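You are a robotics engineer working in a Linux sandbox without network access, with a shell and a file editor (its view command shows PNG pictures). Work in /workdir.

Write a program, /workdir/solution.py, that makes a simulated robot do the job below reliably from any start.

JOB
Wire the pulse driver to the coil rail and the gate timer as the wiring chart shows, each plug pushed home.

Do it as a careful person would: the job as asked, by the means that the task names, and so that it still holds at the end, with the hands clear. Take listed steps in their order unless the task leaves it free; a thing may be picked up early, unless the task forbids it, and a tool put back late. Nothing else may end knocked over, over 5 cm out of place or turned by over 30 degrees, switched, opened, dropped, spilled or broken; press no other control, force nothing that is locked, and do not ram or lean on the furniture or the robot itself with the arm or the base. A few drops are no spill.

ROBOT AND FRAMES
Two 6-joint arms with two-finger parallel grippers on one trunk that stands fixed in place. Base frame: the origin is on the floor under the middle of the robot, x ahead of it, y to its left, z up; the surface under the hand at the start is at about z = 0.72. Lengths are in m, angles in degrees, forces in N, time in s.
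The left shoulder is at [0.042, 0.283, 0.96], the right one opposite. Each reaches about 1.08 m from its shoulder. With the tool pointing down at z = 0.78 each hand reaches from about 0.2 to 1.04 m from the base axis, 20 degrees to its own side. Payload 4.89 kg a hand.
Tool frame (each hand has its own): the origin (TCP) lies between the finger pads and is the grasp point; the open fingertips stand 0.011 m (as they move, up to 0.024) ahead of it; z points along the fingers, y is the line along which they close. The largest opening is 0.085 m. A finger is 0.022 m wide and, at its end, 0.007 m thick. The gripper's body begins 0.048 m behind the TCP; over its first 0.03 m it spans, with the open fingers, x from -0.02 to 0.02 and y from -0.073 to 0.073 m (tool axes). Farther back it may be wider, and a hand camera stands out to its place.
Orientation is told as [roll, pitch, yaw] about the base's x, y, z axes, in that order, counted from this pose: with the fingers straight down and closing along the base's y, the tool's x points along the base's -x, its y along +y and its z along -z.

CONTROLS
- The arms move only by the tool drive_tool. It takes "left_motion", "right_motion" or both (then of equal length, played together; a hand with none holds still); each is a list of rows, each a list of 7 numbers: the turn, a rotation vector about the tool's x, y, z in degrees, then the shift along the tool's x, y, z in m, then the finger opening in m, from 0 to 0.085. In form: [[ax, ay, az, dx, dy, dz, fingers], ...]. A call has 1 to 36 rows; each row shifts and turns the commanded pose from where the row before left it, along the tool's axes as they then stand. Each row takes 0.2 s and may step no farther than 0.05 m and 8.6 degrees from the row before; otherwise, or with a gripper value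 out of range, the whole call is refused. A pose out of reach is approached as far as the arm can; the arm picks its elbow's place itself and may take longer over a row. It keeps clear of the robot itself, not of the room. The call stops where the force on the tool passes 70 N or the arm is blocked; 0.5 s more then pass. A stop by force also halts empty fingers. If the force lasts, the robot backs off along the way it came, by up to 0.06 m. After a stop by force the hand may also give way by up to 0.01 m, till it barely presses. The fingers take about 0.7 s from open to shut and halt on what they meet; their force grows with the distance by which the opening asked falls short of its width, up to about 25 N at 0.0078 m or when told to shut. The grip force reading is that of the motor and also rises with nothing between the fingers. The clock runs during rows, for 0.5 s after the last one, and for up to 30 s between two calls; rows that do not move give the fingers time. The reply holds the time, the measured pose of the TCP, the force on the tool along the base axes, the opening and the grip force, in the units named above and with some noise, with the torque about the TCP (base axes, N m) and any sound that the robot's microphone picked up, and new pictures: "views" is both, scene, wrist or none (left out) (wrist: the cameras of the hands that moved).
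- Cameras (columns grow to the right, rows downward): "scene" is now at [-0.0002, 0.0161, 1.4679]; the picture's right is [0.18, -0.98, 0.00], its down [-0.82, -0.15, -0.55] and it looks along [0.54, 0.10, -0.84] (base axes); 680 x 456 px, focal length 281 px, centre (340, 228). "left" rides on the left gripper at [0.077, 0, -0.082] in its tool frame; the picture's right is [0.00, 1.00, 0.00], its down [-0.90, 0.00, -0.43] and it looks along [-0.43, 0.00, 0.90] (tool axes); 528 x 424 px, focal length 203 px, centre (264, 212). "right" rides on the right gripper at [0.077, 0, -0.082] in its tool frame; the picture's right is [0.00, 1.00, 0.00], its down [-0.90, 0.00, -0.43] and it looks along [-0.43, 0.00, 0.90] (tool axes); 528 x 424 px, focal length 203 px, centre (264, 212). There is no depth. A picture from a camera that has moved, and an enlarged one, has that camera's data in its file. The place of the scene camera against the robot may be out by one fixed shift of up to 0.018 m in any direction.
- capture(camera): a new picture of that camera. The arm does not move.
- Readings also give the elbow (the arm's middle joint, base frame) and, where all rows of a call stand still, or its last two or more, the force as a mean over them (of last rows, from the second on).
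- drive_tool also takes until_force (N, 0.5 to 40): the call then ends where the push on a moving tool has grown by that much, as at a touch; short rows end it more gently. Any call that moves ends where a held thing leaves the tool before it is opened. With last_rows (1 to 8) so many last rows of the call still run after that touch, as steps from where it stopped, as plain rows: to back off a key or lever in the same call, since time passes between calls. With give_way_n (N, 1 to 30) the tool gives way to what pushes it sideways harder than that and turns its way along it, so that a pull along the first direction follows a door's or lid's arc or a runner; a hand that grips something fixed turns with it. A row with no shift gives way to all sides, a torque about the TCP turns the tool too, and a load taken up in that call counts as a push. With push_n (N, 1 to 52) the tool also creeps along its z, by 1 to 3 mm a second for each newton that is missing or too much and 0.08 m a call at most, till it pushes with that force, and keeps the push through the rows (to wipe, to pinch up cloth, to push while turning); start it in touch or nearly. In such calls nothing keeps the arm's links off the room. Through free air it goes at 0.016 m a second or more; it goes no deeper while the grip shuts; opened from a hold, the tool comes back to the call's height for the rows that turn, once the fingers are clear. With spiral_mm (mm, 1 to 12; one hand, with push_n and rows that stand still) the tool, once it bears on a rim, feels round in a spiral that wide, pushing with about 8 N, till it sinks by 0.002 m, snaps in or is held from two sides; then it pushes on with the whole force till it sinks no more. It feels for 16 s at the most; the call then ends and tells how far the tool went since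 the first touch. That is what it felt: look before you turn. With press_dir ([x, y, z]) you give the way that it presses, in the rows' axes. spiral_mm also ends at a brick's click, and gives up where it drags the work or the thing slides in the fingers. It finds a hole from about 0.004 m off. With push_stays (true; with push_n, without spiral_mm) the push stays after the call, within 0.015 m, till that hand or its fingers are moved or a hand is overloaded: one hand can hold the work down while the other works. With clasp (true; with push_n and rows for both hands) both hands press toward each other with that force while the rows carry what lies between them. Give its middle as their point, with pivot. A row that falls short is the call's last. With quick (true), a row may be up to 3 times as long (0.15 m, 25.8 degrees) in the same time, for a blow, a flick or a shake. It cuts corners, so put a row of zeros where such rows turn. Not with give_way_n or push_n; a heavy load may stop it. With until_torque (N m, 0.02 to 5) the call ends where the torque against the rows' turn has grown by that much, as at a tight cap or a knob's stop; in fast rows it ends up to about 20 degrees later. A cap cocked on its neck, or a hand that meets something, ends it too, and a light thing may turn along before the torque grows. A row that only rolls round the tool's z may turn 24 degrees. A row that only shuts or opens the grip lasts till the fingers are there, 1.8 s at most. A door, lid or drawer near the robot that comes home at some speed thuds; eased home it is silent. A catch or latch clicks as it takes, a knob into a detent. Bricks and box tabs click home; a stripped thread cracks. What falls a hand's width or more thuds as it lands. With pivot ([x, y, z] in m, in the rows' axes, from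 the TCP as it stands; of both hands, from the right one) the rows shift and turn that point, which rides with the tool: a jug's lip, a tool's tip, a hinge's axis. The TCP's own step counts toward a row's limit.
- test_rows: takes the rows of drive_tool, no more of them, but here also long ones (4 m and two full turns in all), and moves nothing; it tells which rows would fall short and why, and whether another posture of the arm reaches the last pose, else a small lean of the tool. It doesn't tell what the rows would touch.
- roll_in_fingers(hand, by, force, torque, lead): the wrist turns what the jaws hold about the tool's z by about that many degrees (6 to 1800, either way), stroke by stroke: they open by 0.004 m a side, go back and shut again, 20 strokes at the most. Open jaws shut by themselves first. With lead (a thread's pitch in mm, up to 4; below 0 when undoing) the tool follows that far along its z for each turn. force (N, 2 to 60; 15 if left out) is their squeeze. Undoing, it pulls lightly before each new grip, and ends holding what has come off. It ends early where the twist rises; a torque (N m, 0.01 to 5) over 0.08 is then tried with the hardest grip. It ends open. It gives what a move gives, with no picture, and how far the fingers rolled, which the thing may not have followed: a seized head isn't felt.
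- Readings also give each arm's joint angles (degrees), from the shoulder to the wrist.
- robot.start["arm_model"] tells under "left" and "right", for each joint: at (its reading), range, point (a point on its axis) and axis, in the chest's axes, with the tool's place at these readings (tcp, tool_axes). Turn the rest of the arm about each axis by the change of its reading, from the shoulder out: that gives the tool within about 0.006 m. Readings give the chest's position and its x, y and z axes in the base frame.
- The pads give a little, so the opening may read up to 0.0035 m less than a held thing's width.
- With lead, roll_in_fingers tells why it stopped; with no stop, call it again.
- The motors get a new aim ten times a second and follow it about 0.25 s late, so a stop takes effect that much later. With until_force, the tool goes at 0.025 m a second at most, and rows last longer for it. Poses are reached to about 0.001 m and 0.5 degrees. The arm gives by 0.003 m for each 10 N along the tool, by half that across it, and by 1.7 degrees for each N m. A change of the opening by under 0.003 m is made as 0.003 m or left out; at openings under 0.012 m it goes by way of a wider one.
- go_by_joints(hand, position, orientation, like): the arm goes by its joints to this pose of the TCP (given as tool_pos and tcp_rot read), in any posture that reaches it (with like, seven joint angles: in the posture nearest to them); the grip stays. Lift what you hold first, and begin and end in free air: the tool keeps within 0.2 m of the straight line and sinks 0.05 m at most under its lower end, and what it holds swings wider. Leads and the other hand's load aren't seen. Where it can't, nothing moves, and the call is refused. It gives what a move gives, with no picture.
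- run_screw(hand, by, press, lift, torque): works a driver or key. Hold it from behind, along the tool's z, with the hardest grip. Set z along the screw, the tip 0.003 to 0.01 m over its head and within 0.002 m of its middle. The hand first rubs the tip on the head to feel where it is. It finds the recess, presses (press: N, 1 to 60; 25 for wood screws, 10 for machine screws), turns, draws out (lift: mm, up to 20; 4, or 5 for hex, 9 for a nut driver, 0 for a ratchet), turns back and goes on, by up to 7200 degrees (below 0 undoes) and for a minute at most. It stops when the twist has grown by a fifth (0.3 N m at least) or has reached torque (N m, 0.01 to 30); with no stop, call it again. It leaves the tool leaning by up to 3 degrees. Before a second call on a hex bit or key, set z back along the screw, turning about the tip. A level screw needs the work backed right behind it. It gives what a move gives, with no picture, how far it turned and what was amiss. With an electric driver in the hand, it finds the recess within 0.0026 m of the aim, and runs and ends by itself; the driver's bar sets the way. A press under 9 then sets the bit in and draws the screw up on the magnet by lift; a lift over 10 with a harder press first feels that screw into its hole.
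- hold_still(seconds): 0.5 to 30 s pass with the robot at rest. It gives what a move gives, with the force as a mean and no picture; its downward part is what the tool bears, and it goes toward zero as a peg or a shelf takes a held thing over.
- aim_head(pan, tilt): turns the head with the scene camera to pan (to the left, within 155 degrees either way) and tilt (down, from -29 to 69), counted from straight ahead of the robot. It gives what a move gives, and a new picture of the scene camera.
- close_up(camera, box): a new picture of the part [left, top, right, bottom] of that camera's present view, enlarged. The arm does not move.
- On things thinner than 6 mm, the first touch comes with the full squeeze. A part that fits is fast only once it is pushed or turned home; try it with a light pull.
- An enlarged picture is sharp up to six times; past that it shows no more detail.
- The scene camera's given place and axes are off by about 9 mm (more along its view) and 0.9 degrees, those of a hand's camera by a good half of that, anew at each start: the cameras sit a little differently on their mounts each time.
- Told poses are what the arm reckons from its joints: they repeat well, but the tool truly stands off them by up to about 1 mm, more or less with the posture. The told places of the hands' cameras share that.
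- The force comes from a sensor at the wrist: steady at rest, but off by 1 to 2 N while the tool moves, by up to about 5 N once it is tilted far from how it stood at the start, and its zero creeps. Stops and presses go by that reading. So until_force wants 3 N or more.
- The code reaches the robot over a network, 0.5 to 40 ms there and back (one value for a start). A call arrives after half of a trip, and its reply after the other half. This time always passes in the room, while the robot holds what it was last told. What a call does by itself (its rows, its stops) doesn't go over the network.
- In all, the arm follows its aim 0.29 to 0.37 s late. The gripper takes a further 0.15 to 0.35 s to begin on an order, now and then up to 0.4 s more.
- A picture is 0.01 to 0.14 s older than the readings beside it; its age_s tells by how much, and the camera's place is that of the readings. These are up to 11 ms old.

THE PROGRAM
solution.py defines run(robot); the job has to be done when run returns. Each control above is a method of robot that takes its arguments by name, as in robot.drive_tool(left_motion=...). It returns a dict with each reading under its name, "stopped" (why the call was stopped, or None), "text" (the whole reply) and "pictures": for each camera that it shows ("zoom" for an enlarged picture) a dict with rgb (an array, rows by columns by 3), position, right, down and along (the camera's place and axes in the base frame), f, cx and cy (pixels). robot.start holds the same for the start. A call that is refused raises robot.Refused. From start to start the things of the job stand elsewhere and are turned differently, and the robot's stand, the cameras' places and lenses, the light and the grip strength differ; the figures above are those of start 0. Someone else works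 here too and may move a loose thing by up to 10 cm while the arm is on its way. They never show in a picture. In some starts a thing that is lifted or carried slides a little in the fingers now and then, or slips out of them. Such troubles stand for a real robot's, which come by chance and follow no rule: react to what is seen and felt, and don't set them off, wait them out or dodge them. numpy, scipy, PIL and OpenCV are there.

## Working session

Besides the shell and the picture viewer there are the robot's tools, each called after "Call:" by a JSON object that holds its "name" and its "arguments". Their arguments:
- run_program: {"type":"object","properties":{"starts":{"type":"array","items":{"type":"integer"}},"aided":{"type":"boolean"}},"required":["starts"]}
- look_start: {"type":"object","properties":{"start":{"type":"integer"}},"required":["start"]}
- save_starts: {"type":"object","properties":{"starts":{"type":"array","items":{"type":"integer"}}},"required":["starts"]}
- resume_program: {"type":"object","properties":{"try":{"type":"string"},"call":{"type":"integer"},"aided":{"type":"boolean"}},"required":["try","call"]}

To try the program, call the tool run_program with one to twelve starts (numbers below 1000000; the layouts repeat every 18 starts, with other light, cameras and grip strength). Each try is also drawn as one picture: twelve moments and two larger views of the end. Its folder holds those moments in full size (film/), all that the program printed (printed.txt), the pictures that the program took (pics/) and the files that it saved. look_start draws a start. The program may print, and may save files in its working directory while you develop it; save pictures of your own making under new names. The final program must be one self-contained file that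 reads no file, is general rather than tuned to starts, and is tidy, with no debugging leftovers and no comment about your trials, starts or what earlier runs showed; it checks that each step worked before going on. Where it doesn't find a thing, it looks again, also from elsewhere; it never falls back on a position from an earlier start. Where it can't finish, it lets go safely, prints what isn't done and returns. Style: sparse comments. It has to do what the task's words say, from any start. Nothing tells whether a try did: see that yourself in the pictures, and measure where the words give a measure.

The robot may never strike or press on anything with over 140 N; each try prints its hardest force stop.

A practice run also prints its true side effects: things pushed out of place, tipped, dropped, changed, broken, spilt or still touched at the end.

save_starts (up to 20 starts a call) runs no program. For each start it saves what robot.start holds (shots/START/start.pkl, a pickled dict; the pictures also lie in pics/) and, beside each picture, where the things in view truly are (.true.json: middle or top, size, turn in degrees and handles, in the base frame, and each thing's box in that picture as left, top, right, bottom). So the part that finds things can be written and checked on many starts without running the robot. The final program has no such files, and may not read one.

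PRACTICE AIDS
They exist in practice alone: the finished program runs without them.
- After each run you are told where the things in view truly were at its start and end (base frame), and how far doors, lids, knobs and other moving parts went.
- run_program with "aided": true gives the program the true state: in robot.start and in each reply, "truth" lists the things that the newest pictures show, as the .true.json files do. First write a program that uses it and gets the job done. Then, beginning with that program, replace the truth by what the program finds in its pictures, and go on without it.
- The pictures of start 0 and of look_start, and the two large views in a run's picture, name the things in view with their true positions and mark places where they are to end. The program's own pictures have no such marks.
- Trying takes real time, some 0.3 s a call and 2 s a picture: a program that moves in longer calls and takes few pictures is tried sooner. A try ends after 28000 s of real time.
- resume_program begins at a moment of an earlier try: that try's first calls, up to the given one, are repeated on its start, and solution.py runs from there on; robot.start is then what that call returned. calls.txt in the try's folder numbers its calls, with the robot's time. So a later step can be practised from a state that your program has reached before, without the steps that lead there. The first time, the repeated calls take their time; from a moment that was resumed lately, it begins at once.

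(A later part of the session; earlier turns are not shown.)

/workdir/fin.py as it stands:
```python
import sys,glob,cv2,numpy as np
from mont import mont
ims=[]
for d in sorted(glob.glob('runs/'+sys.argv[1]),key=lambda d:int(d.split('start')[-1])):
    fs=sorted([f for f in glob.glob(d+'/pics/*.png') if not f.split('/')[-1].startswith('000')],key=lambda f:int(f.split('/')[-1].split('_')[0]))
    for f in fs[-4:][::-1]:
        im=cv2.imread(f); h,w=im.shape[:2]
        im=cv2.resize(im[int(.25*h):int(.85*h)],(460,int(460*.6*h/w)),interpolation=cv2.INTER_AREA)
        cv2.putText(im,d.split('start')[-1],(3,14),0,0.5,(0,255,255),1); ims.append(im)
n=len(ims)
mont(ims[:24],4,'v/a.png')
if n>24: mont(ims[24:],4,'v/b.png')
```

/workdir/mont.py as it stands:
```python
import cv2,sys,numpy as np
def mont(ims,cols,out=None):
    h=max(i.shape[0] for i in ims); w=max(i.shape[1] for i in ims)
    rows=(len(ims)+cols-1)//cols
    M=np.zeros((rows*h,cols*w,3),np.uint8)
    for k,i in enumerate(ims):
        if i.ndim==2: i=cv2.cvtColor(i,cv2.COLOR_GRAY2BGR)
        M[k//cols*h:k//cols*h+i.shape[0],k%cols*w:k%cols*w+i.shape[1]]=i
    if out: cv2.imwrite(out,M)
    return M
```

View /workdir/v/a.png

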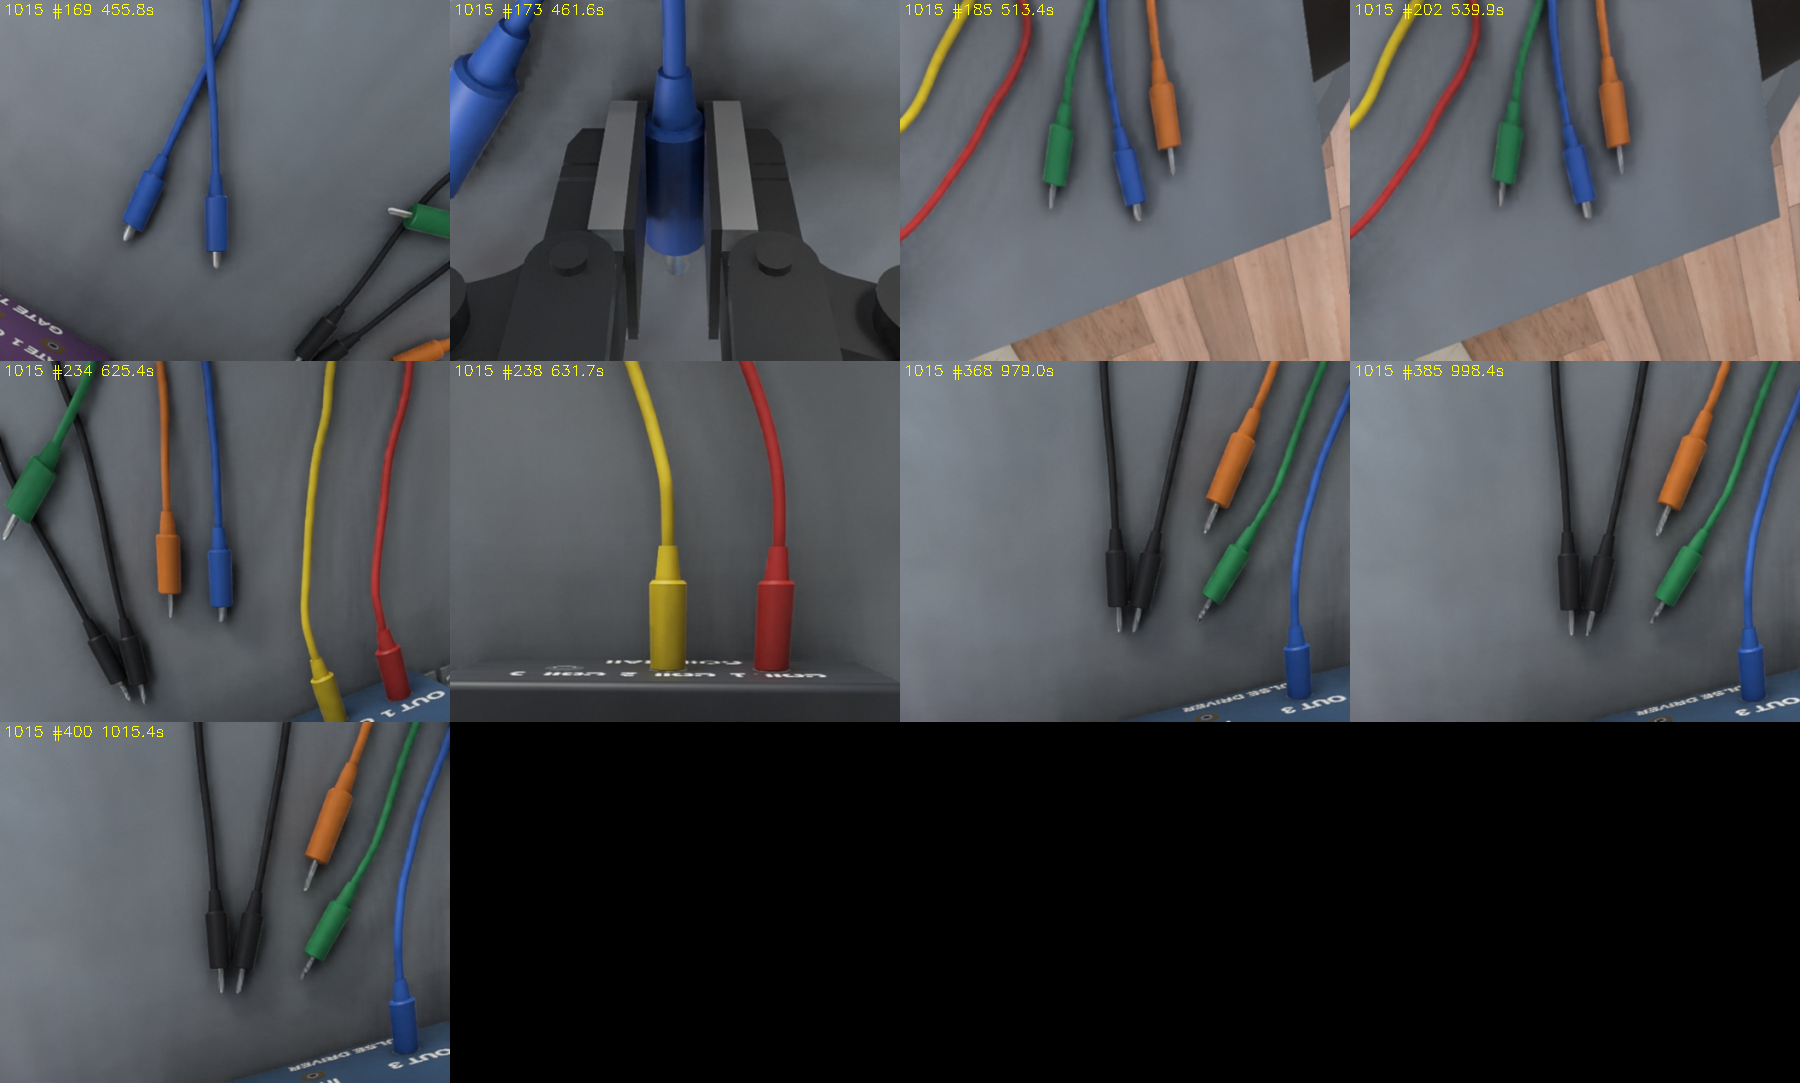

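Call:
{"name": "run_program", "arguments": {"starts": [1020,1021,1022,1023,1024,1025,1026,1032,1033,1037,1051,1069]}}

```text
start 1020: the program ran to its end; ended at 607 s after 261 calls; force stops 0; side effects: none; picture: runs/025_start1020/film.png
truly, at the start (base frame, m): red lead middle [0.39, -0.068, 0.723]; red plug middle [0.495, -0.054, 0.726], turned -94.0 degrees; red plug middle [0.492, -0.096, 0.726], turned -94.0 degrees; yellow lead middle [0.32, 0.128, 0.723]; yellow plug middle [0.426, 0.139, 0.726], turned -96.0 degrees; yellow plug middle [0.421, 0.097, 0.726], turned -96.0 degrees; blue lead middle [0.429, -0.246, 0.725]; blue plug middle [0.533, -0.244, 0.726], turned -99.0 degrees; blue plug middle [0.532, -0.285, 0.726], turned -102.0 degrees; green lead middle [0.39, -0.408, 0.723]; green plug middle [0.476, -0.341, 0.726], turned -63.0 degrees; green plug middle [0.495, -0.379, 0.726], turned -63.0 degrees; orange lead middle [0.399, 0.061, 0.723]; orange plug middle [0.503, 0.095, 0.726], turned -85.0 degrees; orange plug middle [0.507, 0.054, 0.726], turned -85.0 degrees; black lead middle [0.363, -0.197, 0.725]
truly, at the end (base frame, m): red lead middle [0.475, 0.069, 0.738]; red plug middle [0.571, 0.148, 0.754], turned -90.0 degrees; red plug middle [0.571, -0.012, 0.754], turned -90.0 degrees; yellow lead middle [0.475, 0.033, 0.738]; yellow plug middle [0.571, 0.112, 0.754], turned -90.0 degrees; yellow plug middle [0.571, -0.048, 0.754], turned -90.0 degrees; blue lead middle [0.475, -0.003, 0.737]; blue plug middle [0.571, 0.076, 0.754], turned -90.0 degrees; blue plug middle [0.571, -0.084, 0.754], turned -90.0 degrees; green lead middle [0.474, -0.214, 0.738]; green plug middle [0.573, -0.136, 0.754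], turned -90.0 degrees; green plug middle [0.573, -0.289, 0.754], turned -90.0 degrees; orange lead middle [0.474, -0.251, 0.738]; orange plug middle [0.573, -0.172, 0.754], turned -90.0 degrees; orange plug middle [0.573, -0.325, 0.754], turned -90.0 degrees; black lead middle [0.475, -0.277, 0.748]
All twelve plugs are home.

start 1021: the program ran to its end; ended at 652 s after 290 calls; force stops 0; side effects: none; picture: runs/025_start1021/film.png
truly, at the start (base frame, m): red lead middle [0.419, -0.043, 0.723]; red plug middle [0.524, -0.026, 0.726], turned -93.0 degrees; red plug middle [0.522, -0.068, 0.726], turned -93.0 degrees; yellow lead middle [0.35, 0.128, 0.724]; yellow plug middle [0.455, 0.147, 0.726], turned -90.0 degrees; yellow plug middle [0.454, 0.105, 0.726], turned -94.0 degrees; blue lead middle [0.434, -0.279, 0.723]; blue plug middle [0.535, -0.244, 0.726], turned -82.0 degrees; blue plug middle [0.54, -0.285, 0.726], turned -82.0 degrees; green lead middle [0.4, -0.38, 0.723]; green plug middle [0.504, -0.349, 0.726], turned -84.0 degrees; green plug middle [0.508, -0.391, 0.726], turned -84.0 degrees; orange lead middle [0.347, 0.067, 0.724]; orange plug middle [0.448, 0.029, 0.726], turned -119.0 degrees; orange plug middle [0.427, -0.007, 0.726], turned -123.0 degrees; black lead middle [0.43, -0.172, 0.723]
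truly, at the end (base frame, m): red lead middle [0.475, 0.069, 0.737]; red plug middle [0.571, 0.148, 0.754], turned -90.0 degrees; red plug middle [0.571, -0.012, 0.754], turned -90.0 degrees; yellow lead middle [0.475, 0.032, 0.737]; yellow plug middle [0.571, 0.112, 0.753], turned -90.0 degrees; yellow plug middle [0.571, -0.048, 0.754], turned -90.0 degrees; blue lead middle [0.474, -0.002, 0.738]; blue plug middle [0.571, 0.076, 0.754], turned -90.0 degrees; blue plug middle [0.571, -0.084, 0.753], turned -90.0 degrees; green lead middle [0.474, -0.213, 0.737]; green plug middle [0.573, -0.136, 0.754], turned -90.0 degrees; green plug middle [0.573, -0.289, 0.754], turned -90.0 degrees; orange lead middle [0.476, -0.244, 0.734]; orange plug middle [0.573, -0.172, 0.754], turned -90.0 degrees; orange plug middle [0.573, -0.325, 0.754], turned -90.0 degrees; black lead middle [0.474, -0.286, 0.738]
Setback: the plug did not go into GATE 2.
Setback: the orange lead is not plugged in.
Setback: the orange lead needs another go.
All twelve plugs are home.

start 1022: the program ran to its end; ended at 700 s after 282 calls; force stops 0; side effects: none; picture: runs/025_start1022/film.png
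truly, at the start (base frame, m): red lead middle [0.32, -0.049, 0.724]; red plug middle [0.423, -0.081, 0.726], turned -114.0 degrees; red plug middle [0.4, -0.115, 0.726], turned -117.0 degrees; yellow lead middle [0.263, 0.11, 0.723]; yellow plug middle [0.367, 0.088, 0.726], turned -113.0 degrees; yellow plug middle [0.35, 0.05, 0.726], turned -113.0 degrees; blue lead middle [0.269, -0.3, 0.723]; blue plug middle [0.375, -0.291, 0.726], turned -97.0 degrees; blue plug middle [0.37, -0.333, 0.726], turned -97.0 degrees; green lead middle [0.269, -0.422, 0.723]; green plug middle [0.365, -0.372, 0.726], turned -74.0 degrees; green plug middle [0.377, -0.413, 0.726], turned -74.0 degrees; orange lead middle [0.291, -0.035, 0.726]; orange plug middle [0.39, 0.005, 0.726], turned -80.0 degrees; orange plug middle [0.401, -0.038, 0.726], turned -82.0 degrees; black lead middle [0.277, -0.168, 0.723]
truly, at the end (base frame, m): red lead middle [0.376, 0.019, 0.737]; red plug middle [0.471, 0.098, 0.754], turned -90.0 degrees; red plug middle [0.471, -0.062, 0.754], turned -90.0 degrees; yellow lead middle [0.375, -0.017, 0.738]; yellow plug middle [0.471, 0.062, 0.754], turned -90.0 degrees; yellow plug middle [0.471, -0.098, 0.754], turned -90.0 degrees; blue lead middle [0.375, -0.049, 0.738]; blue plug middle [0.471, 0.026, 0.754], turned -90.0 degrees; blue plug middle [0.471, -0.133, 0.754], turned -92.0 degrees; green lead middle [0.374, -0.265, 0.738]; green plug middle [0.473, -0.186, 0.754], turned -90.0 degrees; green plug middle [0.473, -0.339, 0.754], turned -90.0 degrees; orange lead middle [0.376, -0.299, 0.734]; orange plug middle [0.473, -0.222, 0.754], turned -90.0 degrees; orange plug middle [0.473, -0.375, 0.754], turned -90.0 degrees; black lead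 middle [0.374, -0.336, 0.738]
All twelve plugs are home.

start 1023: the program ran to its end; ended at 509 s after 224 calls; force stops 0; side effects: none; picture: runs/025_start1023/film.png
truly, at the start (base frame, m): red lead middle [0.485, 0.041, 0.723]; red plug middle [0.59, 0.057, 0.726], turned -93.0 degrees; red plug middle [0.587, 0.015, 0.726], turned -93.0 degrees; yellow lead middle [0.432, 0.277, 0.723]; yellow plug middle [0.536, 0.3, 0.726], turned -89.0 degrees; yellow plug middle [0.536, 0.258, 0.726], turned -89.0 degrees; blue lead middle [0.39, -0.108, 0.723]; blue plug middle [0.496, -0.113, 0.726], turned -104.0 degrees; blue plug middle [0.486, -0.153, 0.726], turned -104.0 degrees; green lead middle [0.35, -0.245, 0.722]; green plug middle [0.454, -0.213, 0.726], turned -84.0 degrees; green plug middle [0.459, -0.254, 0.726], turned -84.0 degrees; orange lead middle [0.438, 0.161, 0.723]; orange plug middle [0.542, 0.128, 0.726], turned -119.0 degrees; orange plug middle [0.522, 0.092, 0.726], turned -119.0 degrees; black lead middle [0.413, -0.034, 0.723]
truly, at the end (base frame, m): red lead middle [0.525, 0.169, 0.737]; red plug middle [0.621, 0.248, 0.754], turned -90.0 degrees; red plug middle [0.621, 0.088, 0.754], turned -90.0 degrees; yellow lead middle [0.525, 0.133, 0.739]; yellow plug middle [0.621, 0.212, 0.754], turned -90.0 degrees; yellow plug middle [0.621, 0.052, 0.754], turned -90.0 degrees; blue lead middle [0.525, 0.097, 0.737]; blue plug middle [0.621, 0.176, 0.754], turned -90.0 degrees; blue plug middle [0.621, 0.016, 0.754], turned -90.0 degrees; green lead middle [0.524, -0.113, 0.739]; green plug middle [0.623, -0.036, 0.754], turned -90.0 degrees; green plug middle [0.623, -0.189, 0.754], turned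 -90.0 degrees; orange lead middle [0.524, -0.15, 0.737]; orange plug middle [0.623, -0.072, 0.754], turned -90.0 degrees; orange plug middle [0.623, -0.225, 0.754], turned -90.0 degrees; black lead middle [0.523, -0.185, 0.739]
All twelve plugs are home.

start 1024: the program ran to its end; ended at 618 s after 256 calls; force stops 0; side effects: none; picture: runs/025_start1024/film.png
truly, at the start (base frame, m): red lead middle [0.401, -0.01, 0.723]; red plug middle [0.502, 0.022, 0.726], turned -84.0 degrees; red plug middle [0.506, -0.02, 0.726], turned -84.0 degrees; yellow lead middle [0.423, 0.23, 0.723]; yellow plug middle [0.529, 0.227, 0.726], turned -103.0 degrees; yellow plug middle [0.52, 0.186, 0.726], turned -103.0 degrees; blue lead middle [0.404, -0.262, 0.724]; blue plug middle [0.494, -0.207, 0.726], turned -70.0 degrees; blue plug middle [0.511, -0.245, 0.726], turned -70.0 degrees; green lead middle [0.37, -0.28, 0.726]; green plug middle [0.475, -0.315, 0.726], turned -118.0 degrees; green plug middle [0.452, -0.347, 0.726], turned -119.0 degrees; orange lead middle [0.358, 0.06, 0.723]; orange plug middle [0.46, 0.098, 0.726], turned -81.0 degrees; orange plug middle [0.466, 0.056, 0.726], turned -81.0 degrees; black lead middle [0.408, -0.159, 0.723]
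truly, at the end (base frame, m): red lead middle [0.476, 0.119, 0.737]; red plug middle [0.571, 0.198, 0.754], turned -90.0 degrees; red plug middle [0.571, 0.038, 0.754], turned -90.0 degrees; yellow lead middle [0.475, 0.083, 0.737]; yellow plug middle [0.571, 0.162, 0.754], turned -90.0 degrees; yellow plug middle [0.571, 0.002, 0.754], turned -90.0 degrees; blue lead middle [0.484, 0.047, 0.744]; blue plug middle [0.571, 0.126, 0.754], turned 90.0 degrees; blue plug middle [0.571, -0.034, 0.754], turned 90.0 degrees; green lead middle [0.475, -0.168, 0.737]; green plug middle [0.573, -0.086, 0.754], turned -90.0 degrees; green plug middle [0.573, -0.239, 0.754], turned -90.0 degrees; orange lead middle [0.475, -0.199, 0.736]; orange plug middle [0.573, -0.122, 0.754], turned -90.0 degrees; orange plug middle [0.573, -0.275, 0.754], turned -90.0 degrees; black lead middle [0.474, -0.235, 0.737]
All twelve plugs are home.

start 1025: the program ran to its end; ended at 569 s after 248 calls; force stops 0; side effects: none; picture: runs/025_start1025/film.png
truly, at the start (base frame, m): red lead middle [0.404, 0.029, 0.723]; red plug middle [0.51, 0.016, 0.726], turned -108.0 degrees; red plug middle [0.497, -0.023, 0.726], turned -108.0 degrees; yellow lead middle [0.302, 0.151, 0.722]; yellow plug middle [0.399, 0.194, 0.726], turned -77.0 degrees; yellow plug middle [0.408, 0.153, 0.726], turned -78.0 degrees; blue lead middle [0.35, -0.229, 0.725]; blue plug middle [0.454, -0.209, 0.726], turned 104.0 degrees; blue plug middle [0.448, -0.252, 0.727], turned 71.0 degrees; green lead middle [0.355, -0.284, 0.723]; green plug middle [0.464, -0.287, 0.726], turned -103.0 degrees; green plug middle [0.454, -0.328, 0.726], turned -103.0 degrees; orange lead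 middle [0.388, 0.144, 0.726]; orange plug middle [0.491, 0.122, 0.726], turned -110.0 degrees; orange plug middle [0.477, 0.083, 0.726], turned -110.0 degrees; black lead middle [0.377, -0.108, 0.723]
truly, at the end (base frame, m): red lead middle [0.476, 0.119, 0.737]; red plug middle [0.571, 0.198, 0.754], turned -90.0 degrees; red plug middle [0.571, 0.038, 0.754], turned -90.0 degrees; yellow lead middle [0.475, 0.083, 0.737]; yellow plug middle [0.571, 0.162, 0.754], turned -90.0 degrees; yellow plug middle [0.571, 0.002, 0.754], turned -90.0 degrees; blue lead middle [0.483, 0.048, 0.746]; blue plug middle [0.571, 0.126, 0.754], turned 90.0 degrees; blue plug middle [0.571, -0.034, 0.754], turned 91.0 degrees; green lead middle [0.474, -0.164, 0.738]; green plug middle [0.573, -0.086, 0.754], turned -90.0 degrees; green plug middle [0.573, -0.239, 0.754], turned -90.0 degrees; orange lead middle [0.474, -0.197, 0.737]; orange plug middle [0.573, -0.122, 0.754], turned -90.0 degrees; orange plug middle [0.573, -0.275, 0.754], turned -90.0 degrees; black lead middle [0.474, -0.236, 0.739]
All twelve plugs are home.

start 1026: the program ran to its end; ended at 695 s after 285 calls; force stops 0; side effects: none; picture: runs/025_start1026/film.png
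truly, at the start (base frame, m): red lead middle [0.47, 0.03, 0.723]; red plug middle [0.574, 0.051, 0.726], turned -90.0 degrees; red plug middle [0.574, 0.009, 0.726], turned -90.0 degrees; yellow lead middle [0.428, 0.255, 0.723]; yellow plug middle [0.529, 0.289, 0.726], turned -83.0 degrees; yellow plug middle [0.534, 0.248, 0.726], turned -83.0 degrees; blue lead middle [0.462, -0.124, 0.723]; blue plug middle [0.569, -0.12, 0.726], turned -99.0 degrees; blue plug middle [0.562, -0.161, 0.726], turned -99.0 degrees; green lead middle [0.48, -0.197, 0.723]; green plug middle [0.587, -0.217, 0.726], turned -112.0 degrees; green plug middle [0.571, -0.255, 0.726], turned -112.0 degrees; orange lead middle [0.477, 0.117, 0.723]; orange plug middle [0.575, 0.162, 0.726], turned -76.0 degrees; orange plug middle [0.585, 0.122, 0.726], turned -76.0 degrees; black lead middle [0.442, -0.032, 0.723]
truly, at the end (base frame, m): red lead middle [0.525, 0.168, 0.739]; red plug middle [0.621, 0.248, 0.754], turned -90.0 degrees; red plug middle [0.621, 0.088, 0.754], turned -90.0 degrees; yellow lead middle [0.525, 0.133, 0.738]; yellow plug middle [0.621, 0.212, 0.754], turned -90.0 degrees; yellow plug middle [0.621, 0.052, 0.754], turned -90.0 degrees; blue lead middle [0.524, 0.098, 0.739]; blue plug middle [0.621, 0.176, 0.754], turned -90.0 degrees; blue plug middle [0.621, 0.016, 0.754], turned -90.0 degrees; green lead middle [0.524, -0.113, 0.737]; green plug middle [0.623, -0.036, 0.754], turned -90.0 degrees; green plug middle [0.623, -0.189, 0.754], turned -90.0 degrees; orange lead middle [0.525, -0.15, 0.737]; orange plug middle [0.623, -0.072, 0.754], turned -90.0 degrees; orange plug middle [0.623, -0.225, 0.754], turned -90.0 degrees; black lead middle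 [0.524, -0.187, 0.739]
All twelve plugs are home.

start 1032: the program ran to its end; ended at 1095 s after 418 calls; force stops 0; side effects: none; picture: runs/025_start1032/film.png
truly, at the start (base frame, m): red lead middle [0.419, 0.119, 0.723]; red plug middle [0.525, 0.127, 0.726], turned -97.0 degrees; red plug middle [0.52, 0.086, 0.726], turned -97.0 degrees; yellow lead middle [0.459, 0.331, 0.723]; yellow plug middle [0.562, 0.354, 0.726], turned -89.0 degrees; yellow plug middle [0.563, 0.312, 0.726], turned -89.0 degrees; blue lead middle [0.43, -0.053, 0.723]; blue plug middle [0.532, -0.087, 0.726], turned -120.0 degrees; blue plug middle [0.511, -0.123, 0.726], turned -120.0 degrees; green lead middle [0.402, -0.243, 0.723]; green plug middle [0.501, -0.198, 0.726], turned -77.0 degrees; green plug middle [0.511, -0.239, 0.726], turned -77.0 degrees; orange lead middle [0.467, 0.255, 0.723]; orange plug middle [0.575, 0.269, 0.726], turned -94.0 degrees; orange plug middle [0.572, 0.227, 0.726], turned -94.0 degrees; black lead middle [0.424, 0.047, 0.723]
truly, at the end (base frame, m): red lead middle [0.525, 0.22, 0.738]; red plug middle [0.621, 0.298, 0.754], turned -90.0 degrees; red plug middle [0.621, 0.138, 0.754], turned -90.0 degrees; yellow lead middle [0.525, 0.182, 0.738]; yellow plug middle [0.621, 0.262, 0.754], turned -90.0 degrees; yellow plug middle [0.621, 0.102, 0.754], turned -90.0 degrees; blue lead middle [0.526, 0.146, 0.735]; blue plug middle [0.621, 0.066, 0.754], turned -90.0 degrees; green lead middle [0.525, -0.064, 0.737]; green plug middle [0.623, 0.014, 0.754], turned -90.0 degrees; green plug middle [0.623, -0.139, 0.754], turned -90.0 degrees; orange lead middle [0.524, -0.099, 0.738]; orange plug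 middle [0.623, -0.022, 0.754], turned -90.0 degrees; orange plug middle [0.623, -0.175, 0.754], turned -90.0 degrees; black lead middle [0.524, -0.135, 0.738]; black plug middle [0.623, -0.058, 0.754], turned -90.0 degrees
Setback: the green plug was not gripped.
Setback: the green lead needs another go.
Setback: the green plug was not gripped.
Setback: the green lead needs another go.
All twelve plugs are home.

start 1033: the program ran to its end; ended at 772 s after 305 calls; force stops 0; side effects: none; picture: runs/025_start1033/film.png
truly, at the start (base frame, m): red lead middle [0.284, -0.085, 0.723]; red plug middle [0.391, -0.083, 0.726], turned -101.0 degrees; red plug middle [0.383, -0.125, 0.726], turned -101.0 degrees; yellow lead middle [0.296, 0.049, 0.723]; yellow plug middle [0.366, 0.129, 0.726], turned -53.0 degrees; yellow plug middle [0.391, 0.096, 0.726], turned -52.0 degrees; blue lead middle [0.299, -0.36, 0.724]; blue plug middle [0.371, -0.283, 0.726], turned -51.0 degrees; blue plug middle [0.395, -0.315, 0.726], turned -54.0 degrees; green lead middle [0.261, -0.34, 0.724]; green plug middle [0.362, -0.377, 0.726], turned -123.0 degrees; green plug middle [0.341, -0.416, 0.726], turned -120.0 degrees; orange lead middle [0.247, -0.021, 0.725]; orange plug middle [0.35, 0.007, 0.726], turned -83.0 degrees; orange plug middle [0.355, -0.032, 0.726], turned -88.0 degrees; black lead middle [0.304, -0.188, 0.723]
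truly, at the end (base frame, m): red lead middle [0.375, 0.019, 0.737]; red plug middle [0.471, 0.098, 0.754], turned -90.0 degrees; red plug middle [0.471, -0.062, 0.754], turned -90.0 degrees; yellow lead middle [0.375, -0.017, 0.737]; yellow plug middle [0.471, 0.062, 0.754], turned -90.0 degrees; yellow plug middle [0.471, -0.098, 0.754], turned -90.0 degrees; blue lead middle [0.374, -0.054, 0.739]; blue plug middle [0.471, -0.134, 0.754], turned 90.0 degrees; blue plug middle [0.471, 0.026, 0.754], turned 90.0 degrees; green lead middle [0.375, -0.267, 0.736]; green plug middle [0.473, -0.186, 0.754], turned -90.0 degrees; green plug middle [0.473, -0.339, 0.754], turned -90.0 degrees; orange lead middle [0.374, -0.3, 0.738]; orange plug middle [0.473, -0.222, 0.754], turned -90.0 degrees; orange plug middle [0.473, -0.375, 0.754], turned -90.0 degrees; black lead middle [0.374, -0.335, 0.737]
All twelve plugs are home.

start 1037: the program ran to its end; ended at 783 s after 323 calls; force stops 0; side effects: none; picture: runs/025_start1037/film.png
truly, at the start (base frame, m): red lead middle [0.478, 0.01, 0.723]; red plug middle [0.557, 0.081, 0.726], turned -59.0 degrees; red plug middle [0.578, 0.045, 0.726], turned -60.0 degrees; yellow lead middle [0.47, 0.229, 0.723]; yellow plug middle [0.567, 0.274, 0.726], turned -77.0 degrees; yellow plug middle [0.577, 0.233, 0.726], turned -77.0 degrees; blue lead middle [0.481, -0.188, 0.723]; blue plug middle [0.579, -0.144, 0.726], turned -77.0 degrees; blue plug middle [0.588, -0.185, 0.726], turned -77.0 degrees; green lead middle [0.368, -0.249, 0.723]; green plug middle [0.473, -0.221, 0.726], turned -86.0 degrees; green plug middle [0.475, -0.263, 0.726], turned -86.0 degrees; orange lead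 middle [0.357, 0.073, 0.722]; orange plug middle [0.464, 0.088, 0.726], turned -93.0 degrees; orange plug middle [0.462, 0.046, 0.726], turned -93.0 degrees; black lead middle [0.447, -0.045, 0.727]
truly, at the end (base frame, m): red lead middle [0.525, 0.169, 0.737]; red plug middle [0.621, 0.248, 0.754], turned -90.0 degrees; red plug middle [0.621, 0.088, 0.754], turned -90.0 degrees; yellow lead middle [0.526, 0.133, 0.735]; yellow plug middle [0.621, 0.212, 0.754], turned -89.0 degrees; yellow plug middle [0.621, 0.052, 0.754], turned -90.0 degrees; blue lead middle [0.524, 0.098, 0.738]; blue plug middle [0.621, 0.176, 0.754], turned -90.0 degrees; blue plug middle [0.621, 0.016, 0.754], turned -90.0 degrees; green lead middle [0.524, -0.114, 0.739]; green plug middle [0.623, -0.036, 0.754], turned -90.0 degrees; green plug middle [0.623, -0.189, 0.754], turned -90.0 degrees; orange lead middle [0.525, -0.152, 0.742]; orange plug middle [0.623, -0.072, 0.754], turned -90.0 degrees; orange plug middle [0.623, -0.225, 0.754], turned -90.0 degrees; black lead middle [0.545, -0.221, 0.75]
Setback: the plug did not go into IN 3.
Setback: the black lead is not plugged in.
Setback: the black lead needs another go.
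All twelve plugs are home.

start 1051: the program ran to its end; ended at 993 s after 404 calls; force stops 0; side effects: none; picture: runs/025_start1051/film.png
truly, at the start (base frame, m): red lead middle [0.284, -0.085, 0.723]; red plug middle [0.391, -0.083, 0.726], turned -101.0 degrees; red plug middle [0.383, -0.125, 0.726], turned -101.0 degrees; yellow lead middle [0.296, 0.049, 0.723]; yellow plug middle [0.366, 0.129, 0.726], turned -53.0 degrees; yellow plug middle [0.391, 0.096, 0.726], turned -52.0 degrees; blue lead middle [0.298, -0.36, 0.724]; blue plug middle [0.371, -0.283, 0.726], turned -51.0 degrees; blue plug middle [0.395, -0.315, 0.726], turned -54.0 degrees; green lead middle [0.261, -0.34, 0.724]; green plug middle [0.362, -0.377, 0.726], turned -123.0 degrees; green plug middle [0.341, -0.416, 0.726], turned -120.0 degrees; orange lead middle [0.247, -0.022, 0.725]; orange plug middle [0.35, 0.007, 0.726], turned -83.0 degrees; orange plug middle [0.355, -0.032, 0.726], turned -88.0 degrees; black lead middle [0.304, -0.188, 0.723]
truly, at the end (base frame, m): red lead middle [0.375, 0.017, 0.737]; red plug middle [0.471, 0.098, 0.754], turned -89.0 degrees; red plug middle [0.471, -0.062, 0.754], turned -90.0 degrees; yellow lead middle [0.375, -0.017, 0.737]; yellow plug middle [0.471, 0.062, 0.754], turned -90.0 degrees; yellow plug middle [0.471, -0.098, 0.754], turned -90.0 degrees; blue lead middle [0.374, -0.056, 0.74]; blue plug middle [0.471, -0.134, 0.754], turned 90.0 degrees; blue plug middle [0.471, 0.026, 0.753], turned 90.0 degrees; green lead middle [0.374, -0.265, 0.736]; green plug middle [0.473, -0.186, 0.754], turned -90.0 degrees; green plug middle [0.473, -0.339, 0.754], turned -90.0 degrees; orange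 lead middle [0.374, -0.299, 0.739]; orange plug middle [0.473, -0.222, 0.754], turned -89.0 degrees; orange plug middle [0.473, -0.375, 0.754], turned -90.0 degrees; black lead middle [0.374, -0.335, 0.737]
Setback: the plug did not go into COIL 3.
Setback: the blue lead is not plugged in.
Setback: the blue lead needs another go.
Setback: the orange plug was not gripped.
Setback: the orange plug was not gripped.
All twelve plugs are home.

start 1069: the program ran to its end; ended at 844 s after 338 calls; force stops 0; side effects: none; picture: runs/025_start1069/film.png
truly, at the start (base frame, m): red lead middle [0.284, -0.085, 0.723]; red plug middle [0.391, -0.083, 0.726], turned -101.0 degrees; red plug middle [0.383, -0.125, 0.726], turned -101.0 degrees; yellow lead middle [0.296, 0.049, 0.723]; yellow plug middle [0.366, 0.129, 0.726], turned -53.0 degrees; yellow plug middle [0.391, 0.096, 0.726], turned -52.0 degrees; blue lead middle [0.299, -0.36, 0.724]; blue plug middle [0.371, -0.283, 0.726], turned -51.0 degrees; blue plug middle [0.395, -0.315, 0.726], turned -54.0 degrees; green lead middle [0.261, -0.34, 0.724]; green plug middle [0.362, -0.377, 0.726], turned -123.0 degrees; green plug middle [0.341, -0.416, 0.726], turned -120.0 degrees; orange lead middle [0.247, -0.021, 0.725]; orange plug middle [0.35, 0.007, 0.726], turned -83.0 degrees; orange plug middle [0.355, -0.032, 0.726], turned -88.0 degrees; black lead middle [0.304, -0.188, 0.723]
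truly, at the end (base frame, m): red lead middle [0.375, 0.019, 0.737]; red plug middle [0.471, 0.098, 0.753], turned -90.0 degrees; red plug middle [0.471, -0.062, 0.754], turned -90.0 degrees; yellow lead middle [0.375, -0.017, 0.737]; yellow plug middle [0.471, 0.062, 0.754], turned -90.0 degrees; yellow plug middle [0.471, -0.098, 0.754], turned -90.0 degrees; blue lead middle [0.374, -0.054, 0.74]; blue plug middle [0.471, -0.134, 0.754], turned 89.0 degrees; blue plug middle [0.471, 0.026, 0.754], turned 90.0 degrees; green lead middle [0.375, -0.265, 0.737]; green plug middle [0.473, -0.186, 0.754], turned -90.0 degrees; green plug middle [0.473, -0.339, 0.754], turned -90.0 degrees; orange lead middle [0.374, -0.299, 0.74]; orange plug middle [0.473, -0.222, 0.754], turned -90.0 degrees; orange plug middle [0.473, -0.375, 0.754], turned -90.0 degrees; black lead middle [0.374, -0.335, 0.738]
Setback: the orange plug was not gripped.
Setback: the orange plug was not gripped.
All twelve plugs are home.
```

```bash
cd /workdir; python3 fin.py '025_*'; ls runs/025_start1037/film
```

```text
00_0s.png
01_27s.png
02_76s.png
03_137s.png
04_170s.png
05_214s.png
06_256s.png
07_354s.png
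08_440s.png
09_544s.png
10_645s.png
11_783s.png
```

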